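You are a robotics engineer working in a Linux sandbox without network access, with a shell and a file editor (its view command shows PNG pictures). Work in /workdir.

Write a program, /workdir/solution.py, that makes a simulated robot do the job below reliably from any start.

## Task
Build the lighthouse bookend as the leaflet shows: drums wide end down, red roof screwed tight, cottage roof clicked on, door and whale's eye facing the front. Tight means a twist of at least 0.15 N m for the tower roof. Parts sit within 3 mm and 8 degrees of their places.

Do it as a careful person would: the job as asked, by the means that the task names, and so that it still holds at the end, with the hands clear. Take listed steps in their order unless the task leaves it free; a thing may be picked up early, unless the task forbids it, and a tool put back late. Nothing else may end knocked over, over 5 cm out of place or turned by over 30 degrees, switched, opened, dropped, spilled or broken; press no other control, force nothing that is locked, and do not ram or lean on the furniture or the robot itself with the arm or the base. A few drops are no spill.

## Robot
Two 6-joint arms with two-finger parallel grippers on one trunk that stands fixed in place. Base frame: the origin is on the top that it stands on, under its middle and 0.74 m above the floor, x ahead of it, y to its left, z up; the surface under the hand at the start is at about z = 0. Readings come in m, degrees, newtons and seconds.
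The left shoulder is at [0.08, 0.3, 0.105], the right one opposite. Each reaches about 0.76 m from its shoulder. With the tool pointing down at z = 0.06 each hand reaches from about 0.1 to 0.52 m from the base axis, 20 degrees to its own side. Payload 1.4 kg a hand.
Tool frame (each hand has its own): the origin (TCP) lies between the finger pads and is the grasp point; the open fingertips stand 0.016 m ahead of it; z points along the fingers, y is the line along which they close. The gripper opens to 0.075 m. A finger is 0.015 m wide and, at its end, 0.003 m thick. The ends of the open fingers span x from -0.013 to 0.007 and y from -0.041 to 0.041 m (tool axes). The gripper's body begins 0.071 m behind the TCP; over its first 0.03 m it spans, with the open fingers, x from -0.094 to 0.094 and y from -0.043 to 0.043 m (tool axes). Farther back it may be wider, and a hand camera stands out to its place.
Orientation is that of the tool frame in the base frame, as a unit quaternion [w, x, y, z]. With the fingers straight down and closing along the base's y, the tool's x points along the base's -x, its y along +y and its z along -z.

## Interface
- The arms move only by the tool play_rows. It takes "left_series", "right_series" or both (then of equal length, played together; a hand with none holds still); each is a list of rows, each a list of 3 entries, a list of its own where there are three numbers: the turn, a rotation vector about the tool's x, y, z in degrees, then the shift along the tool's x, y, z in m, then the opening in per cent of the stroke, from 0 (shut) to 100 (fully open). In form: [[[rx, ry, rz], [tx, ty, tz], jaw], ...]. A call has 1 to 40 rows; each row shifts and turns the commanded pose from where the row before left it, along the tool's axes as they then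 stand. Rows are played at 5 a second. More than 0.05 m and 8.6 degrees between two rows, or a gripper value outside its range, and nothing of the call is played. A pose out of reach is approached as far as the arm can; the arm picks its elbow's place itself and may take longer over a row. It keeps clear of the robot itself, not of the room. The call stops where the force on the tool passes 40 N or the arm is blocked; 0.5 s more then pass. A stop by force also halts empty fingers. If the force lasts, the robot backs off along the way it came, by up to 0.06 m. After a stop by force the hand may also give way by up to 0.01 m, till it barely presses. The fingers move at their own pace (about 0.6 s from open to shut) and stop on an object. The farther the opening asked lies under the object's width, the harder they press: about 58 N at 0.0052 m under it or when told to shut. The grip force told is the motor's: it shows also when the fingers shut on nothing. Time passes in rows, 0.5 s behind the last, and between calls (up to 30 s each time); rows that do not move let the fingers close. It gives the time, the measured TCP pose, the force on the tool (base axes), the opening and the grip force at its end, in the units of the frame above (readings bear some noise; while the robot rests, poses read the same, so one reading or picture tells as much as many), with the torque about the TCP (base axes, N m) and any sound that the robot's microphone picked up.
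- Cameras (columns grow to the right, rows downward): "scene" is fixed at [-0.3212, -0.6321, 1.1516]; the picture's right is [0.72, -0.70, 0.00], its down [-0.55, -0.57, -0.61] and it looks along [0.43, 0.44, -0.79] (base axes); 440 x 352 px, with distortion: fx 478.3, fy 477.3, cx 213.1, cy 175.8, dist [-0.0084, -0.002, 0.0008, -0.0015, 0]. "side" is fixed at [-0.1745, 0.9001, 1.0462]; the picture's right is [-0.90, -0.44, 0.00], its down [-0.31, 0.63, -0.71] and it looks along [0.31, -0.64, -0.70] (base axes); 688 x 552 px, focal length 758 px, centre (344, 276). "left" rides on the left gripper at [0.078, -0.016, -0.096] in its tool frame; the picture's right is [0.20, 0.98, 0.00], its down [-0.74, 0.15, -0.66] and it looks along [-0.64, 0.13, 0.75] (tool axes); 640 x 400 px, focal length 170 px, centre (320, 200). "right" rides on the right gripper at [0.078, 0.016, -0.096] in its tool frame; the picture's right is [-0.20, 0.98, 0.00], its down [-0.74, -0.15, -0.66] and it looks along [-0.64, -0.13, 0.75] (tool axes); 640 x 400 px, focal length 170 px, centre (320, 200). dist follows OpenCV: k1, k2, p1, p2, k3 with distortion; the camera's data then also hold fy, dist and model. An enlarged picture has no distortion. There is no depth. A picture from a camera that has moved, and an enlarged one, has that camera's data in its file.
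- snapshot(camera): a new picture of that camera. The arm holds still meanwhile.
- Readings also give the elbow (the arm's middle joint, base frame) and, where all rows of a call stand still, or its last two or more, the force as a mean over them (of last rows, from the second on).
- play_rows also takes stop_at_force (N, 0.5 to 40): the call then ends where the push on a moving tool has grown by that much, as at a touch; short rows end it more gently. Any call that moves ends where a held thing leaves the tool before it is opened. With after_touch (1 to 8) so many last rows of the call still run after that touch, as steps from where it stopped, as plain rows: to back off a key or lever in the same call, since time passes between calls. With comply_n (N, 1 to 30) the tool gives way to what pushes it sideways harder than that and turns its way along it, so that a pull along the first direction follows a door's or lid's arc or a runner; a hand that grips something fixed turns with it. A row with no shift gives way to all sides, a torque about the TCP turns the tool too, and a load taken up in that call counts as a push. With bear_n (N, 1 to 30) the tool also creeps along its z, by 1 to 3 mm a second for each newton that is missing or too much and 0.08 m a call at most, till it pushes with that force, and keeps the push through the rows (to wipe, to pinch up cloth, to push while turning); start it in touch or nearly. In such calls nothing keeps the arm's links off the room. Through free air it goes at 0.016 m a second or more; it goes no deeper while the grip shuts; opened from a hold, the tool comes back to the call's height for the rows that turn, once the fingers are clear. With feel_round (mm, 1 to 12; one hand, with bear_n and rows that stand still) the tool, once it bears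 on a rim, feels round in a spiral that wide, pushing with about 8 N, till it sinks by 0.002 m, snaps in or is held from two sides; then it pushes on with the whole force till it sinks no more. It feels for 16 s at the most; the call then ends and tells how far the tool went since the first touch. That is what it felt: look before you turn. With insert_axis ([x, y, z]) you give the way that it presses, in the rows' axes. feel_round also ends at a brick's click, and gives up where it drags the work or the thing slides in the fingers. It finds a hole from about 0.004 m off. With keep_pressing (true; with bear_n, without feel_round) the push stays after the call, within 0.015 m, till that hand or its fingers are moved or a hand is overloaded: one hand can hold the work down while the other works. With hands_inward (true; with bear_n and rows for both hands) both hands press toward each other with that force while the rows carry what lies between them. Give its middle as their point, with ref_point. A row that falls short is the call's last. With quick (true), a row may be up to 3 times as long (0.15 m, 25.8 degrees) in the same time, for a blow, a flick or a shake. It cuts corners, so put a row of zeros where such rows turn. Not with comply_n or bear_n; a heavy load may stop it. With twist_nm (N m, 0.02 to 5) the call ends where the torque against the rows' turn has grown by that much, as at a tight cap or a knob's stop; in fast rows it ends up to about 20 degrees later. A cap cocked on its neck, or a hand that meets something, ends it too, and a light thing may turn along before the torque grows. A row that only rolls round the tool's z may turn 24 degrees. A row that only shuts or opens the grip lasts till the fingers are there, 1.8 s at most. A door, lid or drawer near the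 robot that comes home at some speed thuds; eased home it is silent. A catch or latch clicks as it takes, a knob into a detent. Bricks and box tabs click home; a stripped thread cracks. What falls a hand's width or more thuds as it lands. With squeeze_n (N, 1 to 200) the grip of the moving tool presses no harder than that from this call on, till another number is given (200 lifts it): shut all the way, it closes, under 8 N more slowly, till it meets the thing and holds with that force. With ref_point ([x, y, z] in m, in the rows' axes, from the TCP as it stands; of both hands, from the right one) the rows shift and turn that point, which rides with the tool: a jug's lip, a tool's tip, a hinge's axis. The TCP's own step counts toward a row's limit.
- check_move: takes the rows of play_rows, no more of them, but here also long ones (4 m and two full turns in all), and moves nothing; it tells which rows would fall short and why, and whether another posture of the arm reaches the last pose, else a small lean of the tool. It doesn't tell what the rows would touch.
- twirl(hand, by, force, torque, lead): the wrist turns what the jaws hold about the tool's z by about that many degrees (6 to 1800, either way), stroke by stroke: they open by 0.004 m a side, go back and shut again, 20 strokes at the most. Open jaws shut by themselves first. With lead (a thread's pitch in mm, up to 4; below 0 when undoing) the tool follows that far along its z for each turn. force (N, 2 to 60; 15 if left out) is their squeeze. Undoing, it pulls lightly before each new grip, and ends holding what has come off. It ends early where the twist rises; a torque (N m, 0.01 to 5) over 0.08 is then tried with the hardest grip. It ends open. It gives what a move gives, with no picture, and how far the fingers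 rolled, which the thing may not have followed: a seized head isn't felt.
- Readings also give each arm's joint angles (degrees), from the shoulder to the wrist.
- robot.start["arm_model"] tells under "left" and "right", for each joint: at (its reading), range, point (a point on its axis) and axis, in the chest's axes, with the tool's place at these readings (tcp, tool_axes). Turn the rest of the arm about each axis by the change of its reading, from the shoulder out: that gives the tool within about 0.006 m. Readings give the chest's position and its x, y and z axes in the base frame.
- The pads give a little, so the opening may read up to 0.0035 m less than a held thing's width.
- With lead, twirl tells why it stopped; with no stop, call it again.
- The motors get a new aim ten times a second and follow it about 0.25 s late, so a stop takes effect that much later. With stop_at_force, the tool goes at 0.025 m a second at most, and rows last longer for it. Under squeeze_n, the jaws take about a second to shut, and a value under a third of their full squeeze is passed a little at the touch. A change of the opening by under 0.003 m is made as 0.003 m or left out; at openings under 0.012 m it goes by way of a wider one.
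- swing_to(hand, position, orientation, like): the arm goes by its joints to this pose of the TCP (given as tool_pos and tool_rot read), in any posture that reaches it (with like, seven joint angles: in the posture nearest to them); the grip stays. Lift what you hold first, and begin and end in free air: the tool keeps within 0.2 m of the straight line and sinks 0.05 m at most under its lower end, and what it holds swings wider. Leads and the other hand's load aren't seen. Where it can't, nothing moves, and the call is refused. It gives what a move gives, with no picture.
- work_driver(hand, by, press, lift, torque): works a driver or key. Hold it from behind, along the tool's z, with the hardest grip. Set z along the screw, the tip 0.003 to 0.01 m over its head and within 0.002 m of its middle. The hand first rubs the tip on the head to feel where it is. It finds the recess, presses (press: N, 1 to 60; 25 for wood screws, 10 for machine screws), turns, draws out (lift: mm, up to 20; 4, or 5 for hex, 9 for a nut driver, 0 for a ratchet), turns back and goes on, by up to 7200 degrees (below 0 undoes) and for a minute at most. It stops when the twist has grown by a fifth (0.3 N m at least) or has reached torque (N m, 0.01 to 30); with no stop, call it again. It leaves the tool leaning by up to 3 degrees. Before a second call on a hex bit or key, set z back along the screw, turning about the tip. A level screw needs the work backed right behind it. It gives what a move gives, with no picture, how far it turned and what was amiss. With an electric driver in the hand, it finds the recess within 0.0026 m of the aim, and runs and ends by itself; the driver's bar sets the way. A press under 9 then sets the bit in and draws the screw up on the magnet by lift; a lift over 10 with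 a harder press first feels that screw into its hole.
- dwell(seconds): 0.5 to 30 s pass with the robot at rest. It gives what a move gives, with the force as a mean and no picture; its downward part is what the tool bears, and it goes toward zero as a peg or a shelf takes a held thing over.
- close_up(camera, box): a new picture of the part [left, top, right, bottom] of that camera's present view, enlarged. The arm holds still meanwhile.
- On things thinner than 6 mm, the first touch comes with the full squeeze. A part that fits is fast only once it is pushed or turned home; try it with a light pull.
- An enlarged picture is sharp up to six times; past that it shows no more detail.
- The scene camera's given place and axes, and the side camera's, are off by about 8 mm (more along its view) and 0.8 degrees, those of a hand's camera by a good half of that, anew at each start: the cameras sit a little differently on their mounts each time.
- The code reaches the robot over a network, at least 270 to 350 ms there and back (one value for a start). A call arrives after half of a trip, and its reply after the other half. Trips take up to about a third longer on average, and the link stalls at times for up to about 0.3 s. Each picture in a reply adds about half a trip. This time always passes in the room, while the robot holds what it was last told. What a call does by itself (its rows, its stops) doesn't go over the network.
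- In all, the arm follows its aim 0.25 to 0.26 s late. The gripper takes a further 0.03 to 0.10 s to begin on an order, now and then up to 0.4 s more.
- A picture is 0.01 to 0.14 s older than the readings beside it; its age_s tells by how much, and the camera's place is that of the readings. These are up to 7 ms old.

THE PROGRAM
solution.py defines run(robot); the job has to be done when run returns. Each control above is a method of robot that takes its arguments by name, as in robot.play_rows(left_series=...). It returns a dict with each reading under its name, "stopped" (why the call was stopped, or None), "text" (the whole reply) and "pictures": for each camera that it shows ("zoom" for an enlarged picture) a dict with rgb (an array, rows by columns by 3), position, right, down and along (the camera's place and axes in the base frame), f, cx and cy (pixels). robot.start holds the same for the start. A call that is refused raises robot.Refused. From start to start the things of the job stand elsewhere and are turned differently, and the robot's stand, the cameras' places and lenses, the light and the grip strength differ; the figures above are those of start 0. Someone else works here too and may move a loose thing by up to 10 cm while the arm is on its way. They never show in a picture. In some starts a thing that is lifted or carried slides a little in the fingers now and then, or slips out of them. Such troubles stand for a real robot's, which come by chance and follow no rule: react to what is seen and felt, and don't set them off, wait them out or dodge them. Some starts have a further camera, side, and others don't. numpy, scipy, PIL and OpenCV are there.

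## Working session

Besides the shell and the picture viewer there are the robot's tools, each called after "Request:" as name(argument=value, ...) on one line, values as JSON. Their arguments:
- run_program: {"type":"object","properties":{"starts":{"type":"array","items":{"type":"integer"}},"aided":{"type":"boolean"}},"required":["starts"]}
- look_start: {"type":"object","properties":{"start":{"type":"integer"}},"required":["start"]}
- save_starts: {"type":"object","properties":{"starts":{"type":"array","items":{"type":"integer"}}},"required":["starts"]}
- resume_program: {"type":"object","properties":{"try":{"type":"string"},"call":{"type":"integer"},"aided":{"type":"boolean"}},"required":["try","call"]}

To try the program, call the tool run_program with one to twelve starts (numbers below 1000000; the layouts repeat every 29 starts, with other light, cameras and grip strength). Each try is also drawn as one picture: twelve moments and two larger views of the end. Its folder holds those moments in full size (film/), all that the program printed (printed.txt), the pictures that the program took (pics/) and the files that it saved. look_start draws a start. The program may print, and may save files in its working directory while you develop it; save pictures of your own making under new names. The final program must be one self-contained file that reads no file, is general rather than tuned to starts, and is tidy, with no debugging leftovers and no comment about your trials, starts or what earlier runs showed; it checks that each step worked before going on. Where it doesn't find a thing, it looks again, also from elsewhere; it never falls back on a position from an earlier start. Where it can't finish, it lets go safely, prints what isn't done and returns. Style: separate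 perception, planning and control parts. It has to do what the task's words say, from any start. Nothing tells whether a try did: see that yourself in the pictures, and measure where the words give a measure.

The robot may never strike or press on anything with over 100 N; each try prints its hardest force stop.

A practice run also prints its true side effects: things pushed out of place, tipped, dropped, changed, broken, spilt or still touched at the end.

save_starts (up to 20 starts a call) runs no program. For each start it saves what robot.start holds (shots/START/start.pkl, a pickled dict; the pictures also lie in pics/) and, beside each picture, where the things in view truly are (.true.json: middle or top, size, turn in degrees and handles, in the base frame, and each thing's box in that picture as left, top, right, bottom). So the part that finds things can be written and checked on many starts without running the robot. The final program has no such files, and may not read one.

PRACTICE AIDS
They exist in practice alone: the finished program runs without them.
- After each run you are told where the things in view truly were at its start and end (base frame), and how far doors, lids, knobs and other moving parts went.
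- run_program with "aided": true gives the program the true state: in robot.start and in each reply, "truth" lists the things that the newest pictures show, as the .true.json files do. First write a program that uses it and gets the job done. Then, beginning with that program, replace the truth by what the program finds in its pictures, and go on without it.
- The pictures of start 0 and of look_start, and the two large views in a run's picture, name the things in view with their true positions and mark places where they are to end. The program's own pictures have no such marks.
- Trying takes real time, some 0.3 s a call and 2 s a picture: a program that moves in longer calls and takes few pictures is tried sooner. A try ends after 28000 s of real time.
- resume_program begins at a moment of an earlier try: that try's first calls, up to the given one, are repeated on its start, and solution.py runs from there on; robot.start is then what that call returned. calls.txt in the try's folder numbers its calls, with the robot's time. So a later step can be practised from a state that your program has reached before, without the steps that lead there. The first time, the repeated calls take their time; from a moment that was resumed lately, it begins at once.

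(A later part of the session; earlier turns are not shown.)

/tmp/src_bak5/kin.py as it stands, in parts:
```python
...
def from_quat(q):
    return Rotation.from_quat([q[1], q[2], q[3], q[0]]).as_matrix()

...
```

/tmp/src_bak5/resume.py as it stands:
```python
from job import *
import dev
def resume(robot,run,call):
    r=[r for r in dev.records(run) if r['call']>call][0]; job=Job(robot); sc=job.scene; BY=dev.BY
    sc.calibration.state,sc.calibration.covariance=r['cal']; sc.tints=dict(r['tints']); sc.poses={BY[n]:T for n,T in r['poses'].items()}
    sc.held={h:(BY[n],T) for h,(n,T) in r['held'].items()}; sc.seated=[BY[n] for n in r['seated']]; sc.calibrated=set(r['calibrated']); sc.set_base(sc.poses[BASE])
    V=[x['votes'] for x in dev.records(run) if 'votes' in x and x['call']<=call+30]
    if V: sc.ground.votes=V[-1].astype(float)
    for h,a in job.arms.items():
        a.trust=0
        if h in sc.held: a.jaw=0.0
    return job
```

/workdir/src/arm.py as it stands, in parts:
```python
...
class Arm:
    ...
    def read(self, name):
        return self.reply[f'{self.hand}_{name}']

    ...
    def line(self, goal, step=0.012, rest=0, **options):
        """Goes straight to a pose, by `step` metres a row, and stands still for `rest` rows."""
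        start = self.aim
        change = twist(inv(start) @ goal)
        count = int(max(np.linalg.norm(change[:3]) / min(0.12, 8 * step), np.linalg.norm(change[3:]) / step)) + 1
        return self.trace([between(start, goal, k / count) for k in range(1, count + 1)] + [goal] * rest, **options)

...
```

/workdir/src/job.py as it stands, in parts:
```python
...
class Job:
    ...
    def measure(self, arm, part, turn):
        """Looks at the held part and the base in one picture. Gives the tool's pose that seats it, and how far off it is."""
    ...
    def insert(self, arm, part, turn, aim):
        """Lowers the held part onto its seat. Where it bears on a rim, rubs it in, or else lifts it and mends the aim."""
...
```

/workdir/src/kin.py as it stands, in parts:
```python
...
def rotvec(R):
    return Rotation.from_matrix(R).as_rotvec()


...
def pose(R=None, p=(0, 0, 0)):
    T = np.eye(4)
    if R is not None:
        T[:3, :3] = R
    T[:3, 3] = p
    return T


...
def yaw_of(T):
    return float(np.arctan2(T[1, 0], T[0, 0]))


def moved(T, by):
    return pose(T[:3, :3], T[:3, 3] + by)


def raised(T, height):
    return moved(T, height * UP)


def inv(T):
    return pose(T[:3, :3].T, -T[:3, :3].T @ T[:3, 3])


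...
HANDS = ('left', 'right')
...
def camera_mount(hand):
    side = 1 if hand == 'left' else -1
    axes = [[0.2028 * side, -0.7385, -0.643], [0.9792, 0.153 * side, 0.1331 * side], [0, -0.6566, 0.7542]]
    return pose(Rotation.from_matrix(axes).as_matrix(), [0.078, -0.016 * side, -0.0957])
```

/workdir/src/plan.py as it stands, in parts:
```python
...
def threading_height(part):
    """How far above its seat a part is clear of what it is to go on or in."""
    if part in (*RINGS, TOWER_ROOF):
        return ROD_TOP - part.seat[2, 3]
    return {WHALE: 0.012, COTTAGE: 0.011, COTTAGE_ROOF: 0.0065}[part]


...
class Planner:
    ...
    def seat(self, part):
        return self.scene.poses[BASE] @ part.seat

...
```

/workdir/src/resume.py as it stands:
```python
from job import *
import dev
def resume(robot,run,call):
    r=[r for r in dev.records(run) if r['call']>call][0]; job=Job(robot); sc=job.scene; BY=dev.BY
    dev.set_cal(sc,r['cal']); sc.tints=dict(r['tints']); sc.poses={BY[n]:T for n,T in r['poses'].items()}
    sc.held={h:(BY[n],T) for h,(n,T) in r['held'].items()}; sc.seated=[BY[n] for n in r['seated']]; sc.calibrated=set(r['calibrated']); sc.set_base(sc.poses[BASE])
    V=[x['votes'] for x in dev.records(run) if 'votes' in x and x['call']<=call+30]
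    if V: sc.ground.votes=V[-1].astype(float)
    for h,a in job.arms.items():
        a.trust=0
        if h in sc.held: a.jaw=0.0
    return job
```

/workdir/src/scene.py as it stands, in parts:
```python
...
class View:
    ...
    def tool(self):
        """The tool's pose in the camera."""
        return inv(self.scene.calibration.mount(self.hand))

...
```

```bash
cd /workdir && W=170 ./lg 032_start18 | grep -v near
```

```text
 0 0.0 q [ 0.93 -12.79 35.41 47.19 2.87 -8.74]
 0 0.0 start read-cmd mm [0. 0. 0.] dq [0. 0. 0. 0. 0. 0.] F [-0.3 -0.7 -0.1]
 1 205.9 dwell read-cmd mm [0. 0. 0.] dq [0. 0. 0. 0. 0. 0.] F [0.2 0.2 1. ]
 2 208.7 dwell read-cmd mm [0. 0. 0.] dq [0. 0. 0. 0. 0. 0.] F [ 0.5 -0.4 0. ]
 3 211.6 dwell read-cmd mm [0. 0. 0.] dq [0. 0. 0. 0. 0. 0.] F [0.3 1. 1. ]
 5 215.1 from [-7. -2. -4.] read-cmd mm [-1.8 0.2 -4. ] dq [ 0.08 0.19 0.71 -0.46 -0.05 0.06] F [-1.4 -1.1 -0.5]
 7 218.8 from [7. 2. 4.] read-cmd mm [ 0.2 0.5 -2.5] dq [ 0.06 0.71 -0.07 -0.06 0.04 0.17] F [0.9 0.9 0.7]
 9 222.4 from [-7. 3. 2.] read-cmd mm [-3.5 0.8 -4. ] dq [ 0.15 0.04 0.8 -0.15 0.01 0.26] F [-1.8 0.5 -0.4]
 11 226.1 from [ 7. -3. -2.] read-cmd mm [ 1.4 -0.1 -2.1] dq [-0.1 0.53 0.04 -0.44 0.15 -0.19] F [ 0.9 -0.3 0.5]
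 13 229.6 from [2. 0. 8.] read-cmd mm [-0.2 0. -1.5] dq [ 0.03 0.57 -0.19 0.2 -0.05 0.02] F [0.2 0.3 0.2]
 15 233.1 from [-2. -0. -8.] read-cmd mm [-1.4 0.1 -4.9] dq [-0.02 0.46 0.69 -0.56 0.08 -0.02] F [-1.1 -0.2 -1.5]
 15 233.1 recentred read-cmd mm [-0.52 -0.15 -1.73] dq [-0.06 0.04 0.36 -0.31 0.05 -0.07] F [-1.1 -0.2 -1.5]
 17 233.1 aim 0.94 [0.3 -0.1 -0.0 deg | 1.2 -0.1 31.2 mm] entry 12 T [0.31, 0.305, 0.061] -169.0
 18 236.9 top read-cmd mm [-0.93 -0.7 -0.51] dq [ 0.01 -0.53 0.59 -0.42 -0.27 0.1 ] F [-1.1 0. -0.9]
 19 238.0 down 38 read-cmd mm [-1.23 -0.8 0.59] dq [-0.08 -0.3 0.1 0.21 -0.16 0.03] F [ 0. -0.2 0.3]
 20 239.0 down 36 read-cmd mm [-0.02 -0.6 2.29] dq [ 0.03 -0.33 -0.23 0.32 -0.29 0.12] F [-0.2 1. 0.4]
 21 240.1 down 34 read-cmd mm [ 0.59 -0.4 2.89] dq [ 0.07 -0.33 -0.35 0.33 -0.29 0.16] F [-0.2 0.1 1.5]
 22 241.2 down 32 read-cmd mm [ 0.6 -0.5 3.09] dq [ 0.03 -0.45 -0.29 0.27 -0.29 0.24] F [ 0. -0.3 1.4]
 23 242.4 down 30 read-cmd mm [ 0.91 -0.8 2.39] dq [-0.27 -0.22 -0.33 0.23 0.13 -0. ] F [-3. 0.7 -1. ]
 24 243.5 down 28 read-cmd mm [0.42 0.7 1.79] dq [-0.05 -0.18 -0.24 0.22 0.34 -0.1 ] F [ 1.6 -0.6 0.8]
 25 244.5 down 26 read-cmd mm [1.02 0.6 2.29] dq [-0.08 -0.29 -0.24 0.1 0.36 -0.12] F [ 0. -0.8 0.3]
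 26 245.6 down 24 read-cmd mm [1.03 0.6 2.99] dq [-0.09 -0.33 -0.37 0.27 0.35 -0.02] F [0. 0. 0.6]
 27 246.7 down 22 read-cmd mm [0.84 0.5 2.69] dq [-0.11 -0.36 -0.27 0.21 0.35 -0.04] F [ 1.2 -0.7 0.9]
 28 247.7 down 20 read-cmd mm [1.05 0.3 3.19] dq [-0.16 -0.35 -0.4 0.33 0.37 -0.08] F [-0.7 -0.3 1.3]
 29 248.8 down 18 read-cmd mm [1.16 0.3 3.09] dq [-0.18 -0.43 -0.29 0.18 0.36 0.02] F [0.9 0.3 2.7]
 30 249.9 down 16 read-cmd mm [0.96 0.8 2.79] dq [-0.05 -0.36 -0.3 0.23 0.33 0.03] F [-0.5 -0.7 2. ]
 31 252.7 dwell read-cmd mm [0.86 0.7 2.89] dq [-0.07 -0.38 -0.3 0.26 0.34 0.01] F [-0.5 -0.5 0.3]
 32 255.6 dwell read-cmd mm [0.86 0.7 2.89] dq [-0.07 -0.38 -0.3 0.26 0.34 0.01] F [ 0. -0.8 0.8]
 33 258.4 dwell read-cmd mm [0.86 0.7 2.89] dq [-0.07 -0.38 -0.3 0.26 0.34 0.01] F [-0.5 -0.8 1.4]
 34 261.3 dwell read-cmd mm [0.86 0.7 2.89] dq [-0.07 -0.38 -0.3 0.26 0.34 0.01] F [ 0.2 -0.5 0.5]
 35 262.4 up 18 read-cmd mm [0.66 0.5 0.89] dq [-0.11 -0.3 0.1 -0.23 0.35 -0.04] F [-1.5 0.8 -0.2]
 36 263.4 up 20 read-cmd mm [ 0.15 0.5 -0.71] dq [-0.1 -0.11 0.29 -0.38 0.34 -0.04] F [-1. -0.4 -0.8]
 37 264.5 up 22 read-cmd mm [-0.16 0.2 -0.81] dq [-0.17 -0.07 0.26 -0.28 0.35 -0.1 ] F [-0.1 0. -1.7]
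 38 265.5 up 24 read-cmd mm [ 0.23 0.5 -0.91] dq [-0.09 0.13 0.1 -0.21 0.32 -0.04] F [ 0.5 0.5 -1.3]
 39 266.6 up 26 read-cmd mm [-0.78 0.5 -1.41] dq [-0.09 -0.06 0.38 -0.28 0.3 0.08] F [-0.4 0.2 -0.9]
 40 267.7 up 28 read-cmd mm [-0.28 -0.1 -1.61] dq [-0.24 0.07 0.32 -0.34 0.34 -0.05] F [-1.3 0.7 -3.8]
 41 268.7 up 30 read-cmd mm [-0.49 0.1 -1.01] dq [-0.19 -0.03 0.26 -0.2 0.33 -0.02] F [-0.6 0. -1.2]
 42 271.6 dwell read-cmd mm [-0.49 0.1 -1.11] dq [-0.19 -0.03 0.28 -0.23 0.33 -0.02] F [ 0.3 1.1 -1.1]
 43 274.4 dwell read-cmd mm [-0.49 0.2 -1.11] dq [-0.17 -0.03 0.28 -0.23 0.33 0.01] F [0.4 0.4 0.2]
 44 277.3 dwell read-cmd mm [-0.49 0.2 -1.11] dq [-0.17 -0.03 0.28 -0.23 0.33 0.01] F [-0.6 -0.1 -0.6]
 45 278.3 x 1 read-cmd mm [-0.59 0.39 -0.3 ] dq [-0.05 -0.21 0.26 -0.15 0.18 0.11] F [-1.4 0.4 -0.9]
 46 279.4 x 2 read-cmd mm [-1.59 0.38 -0.3 ] dq [-0.13 -0.43 0.44 -0.1 0.32 0.05] F [-1.3 -0.3 -0.8]
 47 280.4 x 3 read-cmd mm [-1.79 0.47 0.5 ] dq [-0.11 -0.62 0.43 -0.01 0.32 0.07] F [-1.3 0.2 -1.4]
 48 281.5 x 4 read-cmd mm [-1.59 0.26 0.51] dq [-0.16 -0.57 0.39 -0.02 0.34 0.02] F [-1. 0.1 -1. ]
 49 282.6 x 5 read-cmd mm [-1.79 0.24 0.61] dq [-0.16 -0.62 0.41 0.01 0.34 0.02] F [-1.7 -0.1 -0.4]
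 50 283.6 x 6 read-cmd mm [-2.89 0.23 -0.19] dq [-0.15 -0.62 0.57 0.08 0.32 0.03] F [-1.5 -0.1 -1. ]
 51 284.7 x 5 read-cmd mm [-1.89 -0.26 -0.19] dq [-0.26 -0.39 0.38 0.05 0.35 -0.09] F [-0.8 1. 0.5]
 52 285.8 x 4 read-cmd mm [-0.99 0.16 -0.19] dq [-0.09 -0.2 0.21 0.01 0.2 -0.05] F [ 0.6 0. -0.2]
 53 286.8 x 3 read-cmd mm [0.11 0.27 0. ] dq [-0.06 0.04 -0.04 0.01 0.2 -0.03] F [ 0.1 0.7 -0.4]
 54 287.9 x 2 read-cmd mm [1.21 0.48 0.8 ] dq [-0.1 0.05 -0.2 -0.05 0.35 -0.15] F [ 0.8 0.2 -0.4]
 55 288.9 x 1 read-cmd mm [1.11 0.49 0.9 ] dq [-0.1 -0.08 -0.1 -0.13 0.36 -0.15] F [ 2.9 -0.4 0.8]
 56 290.0 x 0 read-cmd mm [1.11 0.5 0.79] dq [-0.1 -0.08 -0.08 -0.15 0.36 -0.14] F [ 1.8 -0.7 0.4]
 57 291.1 x -1 read-cmd mm [2.11 0.51 0.69] dq [-0.1 0.16 -0.25 -0.22 0.36 -0.15] F [ 1.3 -0.5 0.3]
 58 292.1 x -2 read-cmd mm [2.01 0.22 0.78] dq [-0.18 0.02 -0.14 -0.3 0.39 -0.21] F [1.9 0.7 0.8]
 59 293.2 y 1 read-cmd mm [ 0.11 -0.27 0.79] dq [-0.29 -0.41 0.21 -0.21 0.43 -0.32] F [-0.6 0.9 -0.2]
 60 294.2 y 2 read-cmd mm [ 0.12 -1.14 0.39] dq [-0.5 -0.39 0.29 -0.3 0.5 -0.51] F [-1. -0.2 -0.8]
 61 295.3 y 3 read-cmd mm [-0.18 -0.31 0.89] dq [-0.39 -0.47 0.24 -0.17 0.59 -0.38] F [-0.6 -0.9 -0.1]
 62 296.4 y 4 read-cmd mm [-0.07 -0.07 0.6 ] dq [-0.34 -0.44 0.28 -0.25 0.56 -0.23] F [-3.9 -0.1 -1.5]
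 63 297.4 y 5 read-cmd mm [0.03 0.36 0.7 ] dq [-0.24 -0.31 0.14 -0.13 0.53 -0.14] F [-0.5 -2. 0.5]
 64 298.5 y 6 read-cmd mm [-0.36 0.39 0.7 ] dq [-0.24 -0.4 0.21 -0.12 0.54 -0.13] F [-0.5 -1.4 -0.9]
 65 299.6 y 5 read-cmd mm [-0.37 1.06 0.6 ] dq [-0.08 -0.39 0.23 -0.15 0.48 0.02] F [-0.4 -0.3 0. ]
 66 300.6 y 4 read-cmd mm [-0.27 1.33 0.5 ] dq [-0.09 -0.36 0.23 -0.17 0.59 0.02] F [-3.5 0.2 -1.8]
 67 301.7 y 3 read-cmd mm [-0.28 1.79 0.19] dq [ 0.1 -0.25 0.19 -0.16 0.39 0.29] F [-0.6 0.6 0.2]
 68 302.7 y 2 read-cmd mm [-0.08 2.16 0.29] dq [ 0.19 -0.21 0.14 -0.14 0.36 0.38] F [-1.6 0.1 -1.9]
 69 303.8 y 1 read-cmd mm [-0.19 2.13 0.39] dq [ 0.27 -0.25 0.14 -0.12 0.21 0.43] F [-1.3 0.4 1. ]
 70 304.8 y 0 read-cmd mm [0.11 1.4 0.29] dq [ 0.1 -0.18 0.11 -0.15 0.26 0.27] F [ 0.1 1.3 -0.3]
 71 305.9 y -1 read-cmd mm [-0.1 1.27 0.39] dq [ 0.15 -0.24 0.14 -0.12 0.12 0.3 ] F [-1. 0.6 -0.8]
 72 307.0 y -2 read-cmd mm [-0.1 0.93 0.29] dq [ 0.16 -0.25 0.16 -0.15 -0. 0.29] F [-3.2 2.1 -2.4]
 73 308.8 contact 18 read-cmd mm [ 1.28 -0.04 2. ] dq [-0.35 -0.22 -0.22 0.04 0.57 -0.23] F [ 0.6 -1.2 0.7]
 74 309.9 contact 16 read-cmd mm [1.29 0.46 2.2 ] dq [-0.23 -0.23 -0.26 0.08 0.53 -0.12] F [ 1.5 -1.9 2.3]
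 75 310.9 contact 14 read-cmd mm [1.4 0.36 3. ] dq [-0.26 -0.27 -0.42 0.28 0.54 -0.15] F [ 0.4 -1.4 1.3]
 76 312.0 contact 12 read-cmd mm [1.71 0.66 3.3 ] dq [-0.19 -0.22 -0.53 0.34 0.52 -0.08] F [0.3 0.1 1.5]
 77 313.1 contact 10 read-cmd mm [1.71 0.76 5.2 ] dq [-0.17 -0.36 -0.87 0.81 0.51 -0.06] F [ 1.8 -0.6 4.8]
 78 314.2 contact 8 read-cmd mm [1.82 0.76 7.1 ] dq [-0.17 -0.47 -1.22 1.28 0.51 -0.06] F [ 2.9 -0.7 6.6]
 79 315.2 contact 6 read-cmd mm [1.93 0.76 9.09] dq [-0.17 -0.6 -1.59 1.78 0.51 -0.06] F [ 1.6 -0.6 7.5]
 80 316.3 contact 4 read-cmd mm [ 2.24 0.56 10.59] dq [-0.22 -0.76 -1.81 2.04 0.54 -0.11] F [ 1.8 -0.5 9. ]
 81 319.1 dwell read-cmd mm [ 2.54 0.56 10.69] dq [-0.22 -0.7 -1.88 2.05 0.54 -0.11] F [ 1.2 -1. 8.5]
 82 322.0 dwell read-cmd mm [ 2.74 0.56 10.69] dq [-0.23 -0.78 -1.8 1.91 0.55 -0.12] F [ 1.9 -0.8 7.6]
 83 324.9 dwell read-cmd mm [ 3.24 0.66 10.69] dq [-0.22 -0.77 -1.79 1.78 0.55 -0.1 ] F [ 1.3 -0.8 8. ]
 84 327.7 dwell read-cmd mm [ 3.44 0.66 10.69] dq [-0.22 -0.72 -1.83 1.78 0.55 -0.1 ] F [ 1.4 -1.7 8.7]
 85 330.4 up read-cmd mm [ 0.33 0.16 -1.8 ] dq [-0.29 0.2 0.25 -0.42 0.52 -0.08] F [ 0. -0.5 -1.7]
```

```bash
cd /workdir && cp -r src /tmp/src_bak7
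cat > /tmp/h_ins.py <<'EOF'
import sys; sys.path.insert(0,'/workdir/src')
from job import *
from resume import resume
import os,time
def run(robot):
    S=int(os.getcwd().split('start')[-1]) if 'start' in os.getcwd() else None
    robot=Spy(robot); job=resume(robot,*CASE); sc=job.scene; hand=next(iter(sc.held)); arm=job.arms[hand]; part=sc.held[hand][0]
    entry=threading_height(part); turn=yaw_of(inv(job.planner.seat(part))@arm.tool@sc.held[hand][1])
    turn=round(turn/np.pi)*np.pi if part.turns else turn
    rs=np.random.RandomState(1)
    log('lean',np.degrees(np.arccos(-arm.tool[2,2])),np.degrees(arm.joints))
    def look():
        aim,miss=job.measure(arm,part,turn); g=sc.held[hand][1]
        return aim,miss,((arm.tool@g)-(aim@g))[:3,3]
    for trial in range(6):
        aim,miss,off=look()
        arm.line(moved(raised(aim,entry+0.03),[*rs.randn(2)*0.004,0]),0.008,rest=1)
        aim,miss,off=look()
        arm.line(raised(aim,entry+0.014),0.005); tr=[]
        for k,h in enumerate((0.010,0.007,0.0045,0.0025)):
            aim,miss,off=look(); tr.append(off-entry*UP)
            arm.line(moved(arm.aim,(entry+h)*UP-off*[0.8,0.8,1]),0.003)
        aim,miss,off=look(); tr.append(off-entry*UP)
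        arm.line(moved(arm.aim,(entry-0.005)*UP-off*[0.5,0.5,1]),0.0012)
        aim,miss,off=look(); tr.append(off-entry*UP)
        log('TRIAL',*['(%.1f %.1f %.1f)'%tuple(t*1e3) for t in tr],np.array(arm.read('ft_force')))
        arm.line(raised(arm.aim,0.02),0.004)
EOF
(cat /tmp/h_ins.py; echo "CASE=('031_start18',155)") > solution.py
for s in 031_start22 031_start3 031_start5 031_start7 029_start2 029_start17 029_start3; do echo $s; ./lg $s | grep -A2 "PUT" | grep -E "near|aim" | awk '{printf "%s %s %s; ", $1,$4,$5}' | cut -c1-600; echo; done
```

```text
031_start22
97 whale 0.93; 97 0.89 [0.4; 187 cottage 0.93; 187 0.96 [0.2; 238 cottage 0.92; 238 0.95 [-0.2; 294 cottage roof; 295 0.88 [3.1; 355 rock disc; 356 0.86 [-0.3; 411 large red; 412 0.87 [-0.5; 460 large white; 461 0.90 [-0.7; 500 small red; 501 0.78 [-0.6; 824 small white; 850 small white; 851 0.78 [0.8; 900 gallery disc; 901 0.83 [-0.2; 939 lantern drum; 940 0.78 [-0.3; 973 tower roof; 974 0.75 [-0.2; 

031_start3
183 whale 0.93; 183 0.93 [0.5; 226 cottage 0.95; 226 0.83 [0.2; 268 cottage roof; 268 0.92 [0.5; 323 cottage roof; 323 0.93 [-0.1; 379 rock disc; 380 0.93 [-0.2; 415 large red; 416 0.82 [-0.1; 453 large white; 454 0.78 [-0.3; 492 small red; 493 0.76 [-0.3; 527 small white; 531 0.83 [-0.2; 571 gallery disc; 572 0.74 [-0.1; 609 lantern drum; 610 0.73 [-0.5; 643 tower roof; 647 0.79 [-0.4; 

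031_start5
93 whale 0.94; 93 0.97 [-0.9; 148 whale 0.83; 148 0.95 [-0.5; 213 cottage 0.71; 213 0.85 [-2.1; 255 cottage roof; 255 0.76 [0.2; 305 rock disc; 306 0.83 [-0.2; 

031_start7
86 whale 0.91; 87 0.92 [-1.7; 144 whale 0.89; 145 0.97 [-0.4; 223 cottage 0.88; 224 0.87 [-4.1; 303 cottage 0.86; 304 0.80 [0.1; 376 cottage roof; 377 0.83 [-2.7; 416 rock disc; 417 0.88 [-0.3; 453 large red; 453 0.83 [-1.0; 484 large white; 484 0.79 [-0.6; 517 small red; 518 0.77 [-0.5; 553 small white; 553 0.82 [-0.4; 594 gallery disc; 595 0.79 [0.0; 632 lantern drum; 632 0.91 [-0.2; 666 tower roof; 666 0.87 [-0.9; 

029_start2
111 whale 0.97; 111 0.92 [0.4; 160 cottage 0.61; 161 0.93 [0.7; 215 cottage 0.63; 216 0.96 [-0.1; 300 cottage 0.79; 301 0.88 [-2.0; 341 cottage roof; 341 0.92 [-1.2; 380 rock disc; 381 0.81 [0.3; 418 large red; 419 0.92 [-0.7; 483 large white; 484 0.84 [0.6; 555 small red; 556 0.79 [-0.2; 592 small white; 593 0.73 [0.0; 634 gallery disc; 635 0.79 [0.9; 671 lantern drum; 673 0.70 [-0.0; 708 tower roof; 709 0.73 [-0.4; 

029_start17
187 whale 0.94; 187 0.78 [0.7; 255 cottage 0.83; 255 0.96 [0.1; 298 cottage roof; 299 0.93 [0.1; 349 cottage roof; 349 0.84 [0.1; 398 rock disc; 399 0.94 [-0.1; 435 large red; 436 0.88 [0.3; 484 large white; 485 0.83 [-0.3; 526 small red; 527 0.85 [-0.6; 578 small white; 578 0.83 [-0.3; 614 gallery disc; 615 0.85 [-0.3; 655 lantern drum; 656 0.73 [-0.3; 691 tower roof; 692 0.73 [-0.8; 

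029_start3
116 whale 0.92; 116 0.94 [1.0; 162 whale 0.92; 162 0.94 [0.5; 200 cottage 0.79; 200 0.86 [0.2; 274 cottage roof; 274 0.85 [0.5; 
```

Request:
resume_program(try="031_start18", call=155, aided=true)

```text
start 18: the program ran to its end; ended at 354 s after 144 calls; force stops 0; side effects: bookend whale is still touched; picture: runs/033_start18/film.png
truly, at the start (base frame, m): bookend base middle [0.359, 0.275, 0.083], turned -169.0 degrees; rock disc middle [0.393, 0.715, 0.007], turned -43.0 degrees; large red drum middle [0.291, 0.625, 0.018], turned 81.0 degrees; large white drum middle [0.276, 0.522, 0.018], turned -87.0 degrees; small red drum middle [0.281, 0.437, 0.016], turned -87.0 degrees; small white drum middle [0.182, 0.603, 0.016], turned -87.0 degrees; gallery disc middle [0.481, 0.54, 0.006], turned 8.0 degrees; lantern drum middle [0.368, 0.484, 0.016], turned -87.0 degrees; toy cottage middle [0.229, 0.068, 0.023], turned -80.0 degrees; toy whale middle [0.176, -0.057, 0.027], turned -108.0 degrees; tower roof middle [0.364, 0.57, 0.022], turned -87.0 degrees; cottage roof middle [0.328, 0.016, 0.017], turned 165.0 degrees; tower tray middle [0.276, 0.522, 0.006], turned -87.0 degrees; island tray middle [0.27, -0.026, 0.01], turned -108.0 degrees
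truly, at the end (base frame, m): bookend base middle [0.359, 0.275, 0.083], turned -169.0 degrees; rock disc middle [0.393, 0.715, 0.007], turned -43.0 degrees; large red drum middle [0.291, 0.625, 0.018], turned 81.0 degrees; large white drum middle [0.276, 0.522, 0.018], turned -87.0 degrees; small red drum middle [0.281, 0.437, 0.016], turned -87.0 degrees; small white drum middle [0.182, 0.603, 0.016], turned -87.0 degrees; gallery disc middle [0.481, 0.54, 0.006], turned 8.0 degrees; lantern drum middle [0.368, 0.484, 0.016], turned -87.0 degrees; toy cottage middle [0.228, 0.068, 0.023], turned -80.0 degrees; toy whale middle [0.311, 0.307, 0.049], turned -169.0 degrees; tower roof middle [0.364, 0.57, 0.022], turned -87.0 degrees; cottage roof middle [0.327, 0.016, 0.017], turned 165.0 degrees; tower tray middle [0.276, 0.522, 0.006], turned -87.0 degrees; lighthouse bookend leaflet middle [0.632, 0.218, 0.133], turned -90.0 degrees; island tray middle [0.27, -0.026, 0.01], turned -108.0 degrees
```

```bash
cd /workdir && W=220 ./lg 033_start18 | grep -E "TRIAL|lean"; W=170 ./lg 033_start18 | grep aim | head -16
```

```text
 0 0.0 lean 20.39 [ 0.98 -12.79 35.41 47.18 2.86 -8.7 ]
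 23 224.8 TRIAL (0.5 -0.6 11.7) (-1.3 -0.3 9.6) (0.4 -0.2 8.2) (0.6 -0.0 5.2) (0.3 -0.2 2.8) (0.8 -0.4 3.0) [ 0.9 -1.4 9.6]
 47 249.9 TRIAL (0.7 -0.4 13.8) (-0.1 -1.0 9.3) (-0.7 0.9 6.8) (-0.1 1.2 5.0) (-0.7 1.5 3.3) (-0.2 0.5 3.4) [-0.7 0.3 9.5]
 71 275.4 TRIAL (-1.5 -1.3 11.9) (0.6 0.4 11.6) (0.5 0.3 7.2) (0.3 0.5 4.8) (0.0 0.1 3.5) (0.2 0.5 3.2) [-0.5 -0.3 9.2]
 95 300.3 TRIAL (-1.4 0.1 11.7) (0.2 0.1 11.3) (0.4 0.3 7.5) (0.3 -0.1 4.6) (-0.1 -0.2 3.2) (0.1 -0.1 3.1) [-0.2 -0.3 8.5]
 119 325.0 TRIAL (-1.3 -0.2 13.3) (0.5 -0.3 9.6) (-0.2 -0.2 7.7) (0.8 0.4 3.4) (0.3 0.5 3.0) (0.5 0.8 3.2) [ 0.1 -0.7 7.6]
 143 350.1 TRIAL (-1.3 -1.7 11.2) (-0.3 0.2 11.4) (-0.2 0.0 8.0) (0.7 0.1 3.5) (0.1 0.1 3.1) (0.6 0.5 3.1) [-0.4 -1.3 10.3]
 2 0.0 aim 0.94 [0.6 0.4 -0.1 deg | -0.5 0.1 36.2 mm] entry 12 T [0.311, 0.305, 0.066] -169.0
 5 206.6 aim 0.90 [-0.1 -0.2 0.4 deg | -7.5 0.2 36.3 mm] entry 12 T [0.318, 0.306, 0.066] -169.0
 8 209.9 aim 0.91 [-0.4 -0.4 0.2 deg | -3.5 -0.8 21.3 mm] entry 12 T [0.314, 0.306, 0.051] -169.0
 11 212.7 aim 0.93 [-0.5 -0.5 0.0 deg | -1.9 -1.3 19.0 mm] entry 12 T [0.313, 0.306, 0.049] -169.0
 14 215.4 aim 0.92 [-0.5 -0.1 0.0 deg | -3.2 -1.1 18.0 mm] entry 12 T [0.314, 0.307, 0.048] -169.0
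 17 218.3 aim 0.92 [-0.5 0.1 0.1 deg | -3.9 -1.0 14.7 mm] entry 12 T [0.314, 0.307, 0.045] -169.0
 20 220.9 aim 0.92 [-0.5 0.0 0.0 deg | -3.5 -1.1 12.9 mm] entry 12 T [0.314, 0.307, 0.043] -169.0
 23 224.8 aim 0.91 [-0.5 0.2 -0.1 deg | -3.8 -1.0 12.8 mm] entry 12 T [0.314, 0.307, 0.043] -169.0
 26 228.5 aim 0.93 [-0.6 -0.6 -0.0 deg | -0.4 -1.7 19.0 mm] entry 12 T [0.311, 0.307, 0.049] -169.0
 29 231.6 aim 0.91 [-0.6 -0.5 0.1 deg | 2.0 1.3 33.8 mm] entry 12 T [0.309, 0.303, 0.064] -169.0
 32 234.9 aim 0.92 [-0.7 -0.1 0.1 deg | -3.5 -0.5 23.2 mm] entry 12 T [0.314, 0.306, 0.053] -169.0
 35 237.8 aim 0.91 [-0.7 -0.2 0.2 deg | -2.8 -1.0 18.6 mm] entry 12 T [0.313, 0.306, 0.049] -169.0
 38 240.5 aim 0.92 [-0.8 -0.2 0.2 deg | -2.4 -2.3 16.2 mm] entry 12 T [0.313, 0.307, 0.046] -169.0
 41 243.2 aim 0.90 [-0.8 -0.1 0.2 deg | -3.2 -2.2 14.6 mm] entry 12 T [0.314, 0.307, 0.045] -169.0
 44 246.0 aim 0.90 [-0.7 -0.2 0.2 deg | -2.8 -2.1 13.0 mm] entry 12 T [0.313, 0.307, 0.043] -169.0
 47 249.9 aim 0.92 [-0.7 -0.1 0.2 deg | -3.1 -2.1 13.0 mm] entry 12 T [0.314, 0.307, 0.043] -169.0
```

```bash
cd /workdir && cat > /tmp/t.py <<'EOF'
import sys; sys.path.insert(0,'/workdir/src')
from kin import *
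import pickle
np.set_printoptions(precision=1,suppress=True,linewidth=200)
for s in range(29):
    d=pickle.load(open(f'shots/{s}/start.pkl','rb')); out=[]
    for h in HANDS:
        T=pose(Rotation.from_quat(np.roll(d[h+'_tool_rot'],-1)).as_matrix(),d[h+'_tool_pos']); p=d['pictures'][h]
        C=pose(Rotation.from_matrix(np.array([p['right'],p['down'],p['along']]).T).as_matrix(),p['position'])
        M=inv(T)@C; D=M@inv(camera_mount(h))
        out+= [ (M[:3,3]-camera_mount(h)[:3,3])*1e3, np.degrees(rotvec(D[:3,:3])), round(p['f'],1), [k for k in p if k not in('rgb','position','right','down','along','f','cx','cy','age_s')]]
    print(s,*out, d['chest position'])
EOF
python /tmp/t.py
```

```text
0 [0.1 0.4 0.3] [-0.1 -0.2  0. ] 169.5 [] [ 0.1  0.6 -0.1] [-0.  -0.1 -0. ] 169.5 [] [0.0, 0.0002, 0.1049]
1 [0.1 0.2 0.6] [ 0. -0.  0.] 169.5 [] [0.4 0.6 0.1] [ 0. -0.  0.] 169.5 [] [-0.0, -0.0001, 0.105]
2 [-0.   0.5  0.2] [0.  0.1 0.1] 169.5 [] [0.4 0.9 0.1] [0.1 0.  0.2] 169.5 [] [-0.0, -0.0001, 0.105]
3 [0.2 0.7 0.2] [ 0. -0.  0.] 169.5 [] [ 0.5  0.5 -0. ] [ 0.  -0.1  0.1] 169.5 [] [0.0, -0.0, 0.1051]
4 [ 0.1  0.2 -0.1] [-0.1  0.   0.1] 169.5 [] [ 0.1  0.6 -0.3] [ 0.  -0.   0.1] 169.5 [] [0.0002, 0.0, 0.1049]
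5 [0.2 0.5 0.3] [-0.1 -0.  -0. ] 169.5 [] [ 0.1  0.5 -0. ] [ 0.  0. -0.] 169.5 [] [0.0, -0.0, 0.1052]
6 [0.1 0.1 0.4] [-0.   0.1  0. ] 169.5 [] [ 0.6  0.8 -0.1] [ 0.  -0.1  0. ] 169.5 [] [-0.0001, -0.0001, 0.1051]
7 [0.1 0.5 0.4] [-0.  -0.   0.1] 169.5 [] [0.4 0.6 0.2] [ 0.1 -0.1 -0. ] 169.5 [] [-0.0, -0.0001, 0.105]
8 [0.3 0.6 0.6] [-0.1 -0.1  0.1] 169.5 [] [0.2 0.4 0. ] [-0.1 -0.1  0.1] 169.5 [] [-0.0002, -0.0001, 0.1051]
9 [0.4 0.6 0.7] [-0.1 -0.1  0. ] 169.5 [] [0.4 1.  0. ] [ 0. -0.  0.] 169.5 [] [0.0, 0.0001, 0.1051]
10 [0.2 0.4 0.5] [-0.  -0.  -0.1] 169.5 [] [0.6 0.6 0.1] [ 0.2 -0.1 -0.1] 169.5 [] [-0.0001, 0.0001, 0.1051]
11 [0.4 0.2 0.5] [-0.1  0.  -0.1] 169.5 [] [1.  0.9 0.9] [ 0.1  0.1 -0. ] 169.5 [] [0.0002, -0.0002, 0.105]
12 [0.2 0.7 0.4] [0.1 0.  0.1] 169.5 [] [0.5 0.8 0.3] [ 0.1 -0.   0. ] 169.5 [] [-0.0002, 0.0002, 0.1051]
13 [0.3 0.7 0.2] [-0.1  0.  -0.1] 169.5 [] [0.3 0.6 0. ] [-0.  -0.  -0.1] 169.5 [] [-0.0, 0.0, 0.1049]
14 [0.2 0.4 0.2] [ 0.1  0.  -0. ] 169.5 [] [ 0.1  0.5 -0.1] [ 0.2  0.  -0. ] 169.5 [] [0.0001, -0.0001, 0.1051]
15 [-0.1  0.3  0.4] [-0.   0.1  0.1] 169.5 [] [0.4 0.9 0.1] [ 0.1 -0.   0.2] 169.5 [] [0.0001, -0.0001, 0.105]
16 [0.3 0.3 0.2] [-0.   0.2  0.1] 169.5 [] [ 0.4  0.8 -0.1] [0.1 0.1 0. ] 169.5 [] [0.0, 0.0001, 0.1051]
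17 [-0.   0.3  0.5] [-0.1  0.1  0.1] 169.5 [] [ 0.1  1.  -0.2] [0.  0.1 0.2] 169.5 [] [0.0001, 0.0001, 0.1049]
18 [-2.2  1.   3.2] [-0.1 -0.  -0.1] 169.5 [] [ 0.4  0.4 -0.2] [-0.1  0.1 -0.1] 169.5 [] [-0.0002, -0.0001, 0.1049]
19 [0.1 0.3 0.4] [0.1 0.2 0. ] 169.5 [] [0.2 0.7 0.1] [ 0.1  0.2 -0. ] 169.5 [] [0.0001, 0.0, 0.1052]
20 [0.3 0.3 0.8] [-0.1 -0.   0.1] 169.5 [] [ 0.3  0.8 -0.2] [-0.1 -0.1  0. ] 169.5 [] [0.0, -0.0002, 0.1049]
21 [0.1 0.5 0.4] [-0.2 -0.   0. ] 169.5 [] [0.3 0.7 0. ] [-0.  -0.   0.1] 169.5 [] [-0.0, 0.0, 0.1051]
22 [0.2 0.5 0.4] [0.1 0.1 0.1] 169.5 [] [ 0.1  1.  -0.3] [0.1 0.1 0.1] 169.5 [] [0.0001, -0.0001, 0.1049]
23 [0.2 0.4 0.5] [0.1 0.1 0. ] 169.5 [] [ 0.3  0.4 -0.2] [0.  0.1 0.1] 169.5 [] [-0.0001, -0.0001, 0.1049]
24 [-0.2  0.5  0.4] [-0. -0.  0.] 169.5 [] [ 0.1  0.4 -0. ] [-0.  -0.1  0.1] 169.5 [] [-0.0, -0.0, 0.1051]
25 [0.3 0.4 0.5] [-0.  -0.   0.1] 169.5 [] [ 0.2  0.9 -0. ] [ 0. -0. -0.] 169.5 [] [0.0, -0.0001, 0.105]
26 [-0.2  0.8  0.2] [0.1 0.  0.1] 169.5 [] [ 0.3  0.4 -0.2] [ 0.1 -0.1  0.1] 169.5 [] [-0.0001, 0.0002, 0.1049]
27 [0.1 0.1 0.1] [-0.1  0.1  0. ] 169.5 [] [0.5 0.5 0.1] [0.  0.  0.1] 169.5 [] [-0.0, 0.0, 0.1049]
28 [0.3 0.2 0.5] [-0.1 -0.  -0. ] 169.5 [] [0.2 0.6 0.1] [ 0.   0.1 -0. ] 169.5 [] [0.0, -0.0001, 0.1052]
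```

```bash
cd /workdir && cat src/dev.py | cut -c1-260; grep -n "camera_mount" src/*.py *.py; python - <<'EOF'
import pickle
d=pickle.load(open('/workdir/shots/18/start.pkl','rb')); print(d.keys()); p=d['pictures']['left']; print({k:v for k,v in p.items() if k!='rgb'}); print(d['left_tool_rot'],d['left_tool_pos'])
EOF
head -c 1500 runs/033_start18/calls.txt | tail -c 600
```

```text
from plan import *
import pickle,glob,json,time
np.set_printoptions(precision=2,suppress=True,linewidth=200)
DM=np.array([57.3,57.3,57.3,1e3,1e3,1e3])
def draw(pic,things,k=1,others=(),col=(255,0,255)):
    im=cv2.resize(pic.rgb.astype('u1'),None,fx=k,fy=k,interpolation=cv2.INTER_CUBIC)
    for sh,T in things:
        X,uv,n,s=outline(sh,T,pic,others,count=500,spacing=3)
        for u in (uv+0.5)*k-0.5: cv2.circle(im,(int(round(u[0]*8)),int(round(u[1]*8))),6,col,-1,cv2.LINE_AA,3)
    return im
def sheet(ims,out,cols=3):
    h=max(i.shape[0] for i in ims); w=max(i.shape[1] for i in ims)
    W=np.zeros((h*((len(ims)+cols-1)//cols),w*cols,3),'u1')
    for i,im in enumerate(ims): W[i//cols*h:i//cols*h+im.shape[0],i%cols*w:i%cols*w+im.shape[1]]=im
    cv2.imwrite(out,W[...,::-1])
def unpack(p):
    p=dict(p); p['rgb']=cv2.imdecode(p['rgb'],1); return p
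def truth_of(s):
    return {x['name']:x for x in json.load(open(glob.glob(f'/workdir/shots/{s%29}/pics/*scene.true.json')[0]))['things']}
SURVEYS=[29,32,34,37,40,44,47,48,50,52,56]
def survey(s):
    log=pickle.load(open(f'/workdir/runs/011_start{s}/survey.pkl','rb'))
    for L in log: L['wide']=unpack(L['wide']); L['tiles']=[unpack(t) for t in L['tiles']]
    return log
NAMES={'base':'bookend base','whale':'toy whale','cottage':'toy cottage'}
def true_pose(TR,part):
    t=TR[NAMES.get(part.name,part.name)]
    T=upright(*t['centre'][:2],t['foot_top_z'][0],np.radians(t['yaw']))
    return T@pose(None,[-.0024,0,0]) if part is WHALE else T
class Replay:
    """offline stand-in for the robot's cameras"""
    n=0
    def __init__(s,L): s.L=L
    def snapshot(s,camera): return {'pictures':{camera:s.L['wide']}}
    def close_up(s,camera,box):
        Replay.n+=1; w=s.L['wide']; k=min(640/(box[2]-box[0]),max([3.0]+[t['f']/w['f'] for t in s.L['tiles']])); W,H=int((box[2]-box[0])*k),int((box[3]-box[1])*k); f=w['f']*k; cx=(w['cx']-box[0])*k; cy=(w['cy']-box[1])*k
        out=np.zeros((H,W,3),'u1')
        for t in [w]+s.L['tiles']:
            a=f/t['f']; M=np.array([[a,0,cx-.5-a*(t['cx']-.5)],[0,a,cy-.5-a*(t['cy']-.5)]])
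            g=1 if t is w else np.mean(w['rgb'][max(0,int(w['cy']-t['cy']*w['f']/t['f'])):,max(0,int(w['cx']-t['cx']*w['f']/t['f'])):][:int(400*w['f']/t['f']),:int(640*w['f']/t['f'])])/t['rgb'].mean()
            cv2.warpAffine(np.clip(t['rgb']*g,0,255).astype('u1'),M,(W,H),out,cv2.INTER_LINEAR,cv2.BORDER_TRANSPARENT)
        return {'pictures':{'zoom':dict(rgb=out,f=f,cx=cx,cy=cy)}}

def true_scene(s):
    TR=truth_of(s); sc=Scene(); sc.poses={p:true_pose(TR,p) for p in [BASE]+PARTS}; sc.calibrated=set(HANDS)
    v=sc.ground.votes; v[0]=1
    for n,t in TR.items():
        if 'tray' in n or 'leaflet' in n:
            T=upright(*t['centre'][:2],0,np.radians(t.get('yaw',0))); L=apply(inv(T),at_height(GROUND,0.0)); d=np.maximum(np.abs(L[...,0])-t['size'][0]/2,np.abs(L[...,1])-t['size'][1]/2)
            v[:,d<0]=np.array([0,0,1.])[:,None]
            if 'tray' in n: v[:,d<-.008]=np.array([0,1.,0])[:,None]
    return sc

import scene as _scene, log as _log, os
BY={p.name:p for p in [BASE]+PARTS}
def offline():
    _scene.record=lambda *a:None; _scene.log=lambda *a:None; _scene.keep=lambda *a:None
def records(run):
    run=f'/workdir/runs/{run}'; out=[]
    files=[f for f in sorted(glob.glob(run+'/pics/*.png'),key=lambda f:int(os.path.basename(f).split('_')[0])) if not os.path.basename(f).startswith('000')]
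    with open(run+'/views.pkl','rb') as f:
        while True:
            try: out.append(pickle.load(f))
            except EOFError: break
    for a,b in zip(out,out[1:]+[dict(pic=len(files))]): a['files']=files[a['pic']:b['pic']]
    return out
def load_pic(f):
    d=json.load(open(f[:-3]+'json')); d['rgb']=cv2.imread(f)[...,::-1]; return d
def set_cal(sc,cal):
    st,C=cal; c=sc.calibration
    if len(st)==27:
        idx=np.r_[0:6,9:15,15:21,24:30,30:33]; c.state[idx]=st; c.covariance[:]=np.eye(33)*1e-8; c.covariance[np.ix_(idx,idx)]=C
        for h in HANDS: c.state[c.OWN[h]][6:9]-=c.errors(h)[1]
    else: c.state,c.covariance=st,C
def load_view(r):
    offline(); sc=Scene(); set_cal(sc,r['cal']); sc.tints=dict(r['tints']); sc.poses={BY[n]:T for n,T in r['poses'].items()}
    sc.held={h:(BY[n],T) for h,(n,T) in r['held'].items()}; sc.seated=[BY[n] for n in r['seated']]; sc.calibrated=set(r['calibrated'])
    P=[load_pic(f) for f in r['files']]
    return View(Replay(dict(wide=P[0],tiles=sorted(P[1:],key=lambda p:p['f']))),r['hand'],r['gap'],sc),sc
def at_call(run,call):
    return load_view([r for r in records(run) if r['call']<=call][-1])
def scene_at(run,call):
    R=records(run); v,sc=load_view([r for r in R if r['call']<=call][-1])
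    V=[x['votes'] for x in R if 'votes' in x and x['call']<=call+30]
    if V: sc.ground.votes=V[-1].astype(float)
    return v,sc
src/calib.py:33:        return nudge(camera_mount(hand), self.errors(hand, state)[2])
src/kin.py:138:def camera_mount(hand):
src/scene.py:61:        self.reading = pose(axes, data['position']) @ inv(camera_mount(hand))
t_cal2.py:9:        mount=nudge(camera_mount(h),cal[0][Calibration.OWN[h]][6:])
t_cal3.py:12:        mount=nudge(camera_mount(h),cal[0][Calibration.OWN[h]][6:])
dict_keys(['stopped', 'text', 't', 'left_tool_pos', 'left_tool_rot', 'left_ft_force', 'left_torque', 'left_gripper_width', 'left_gripper_force', 'left_joint angles', 'left_elbow', 'right_tool_pos', 'right_tool_rot', 'right_ft_force', 'right_torque', 'right_gripper_width', 'right_gripper_force', 'right_joint angles', 'right_elbow', 'chest position', 'chest axes', 'pictures', 'arm_model'])
{'position': array([0.113 , 0.6115, 0.2066]), 'right': array([-0.2088,  0.9778,  0.0166]), 'down': array([0.7414, 0.1472, 0.6547]), 'along': array([ 0.6377,  0.149 , -0.7557]), 'f': 169.5, 'cx': 320.0, 'cy': 200.0, 'age_s': 0.031}
[-0.003, -0.002, 1.0, 0.007] [0.1882, 0.6281, 0.1139]
ose_up
49 51.8 s play_rows
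50 52.1 s snapshot
51 52.7 s close_up
52 57.7 s play_rows
53 58.1 s snapshot
54 58.6 s close_up
55 61.2 s play_rows
56 65.9 s play_rows
57 66.3 s snapshot
58 66.8 s close_up
59 67.5 s close_up
60 68.3 s close_up
61 73.4 s play_rows
62 73.7 s snapshot
63 74.3 s close_up
64 74.8 s close_up
65 75.4 s close_up
66 79.3 s play_rows
67 79.6 s snapshot
68 80.2 s close_up
69 81.0 s close_up
70 84.7 s play_rows
71 85.0 s snapshot
72 85.6 s close_up
73 86.5 s close_up
74 91.6 s play_rows
75 91.9 s snapshot
76 92.5 s close_up
77 94.9 s play_rows
78 97.5 s check_move
79 103.6 s p
```

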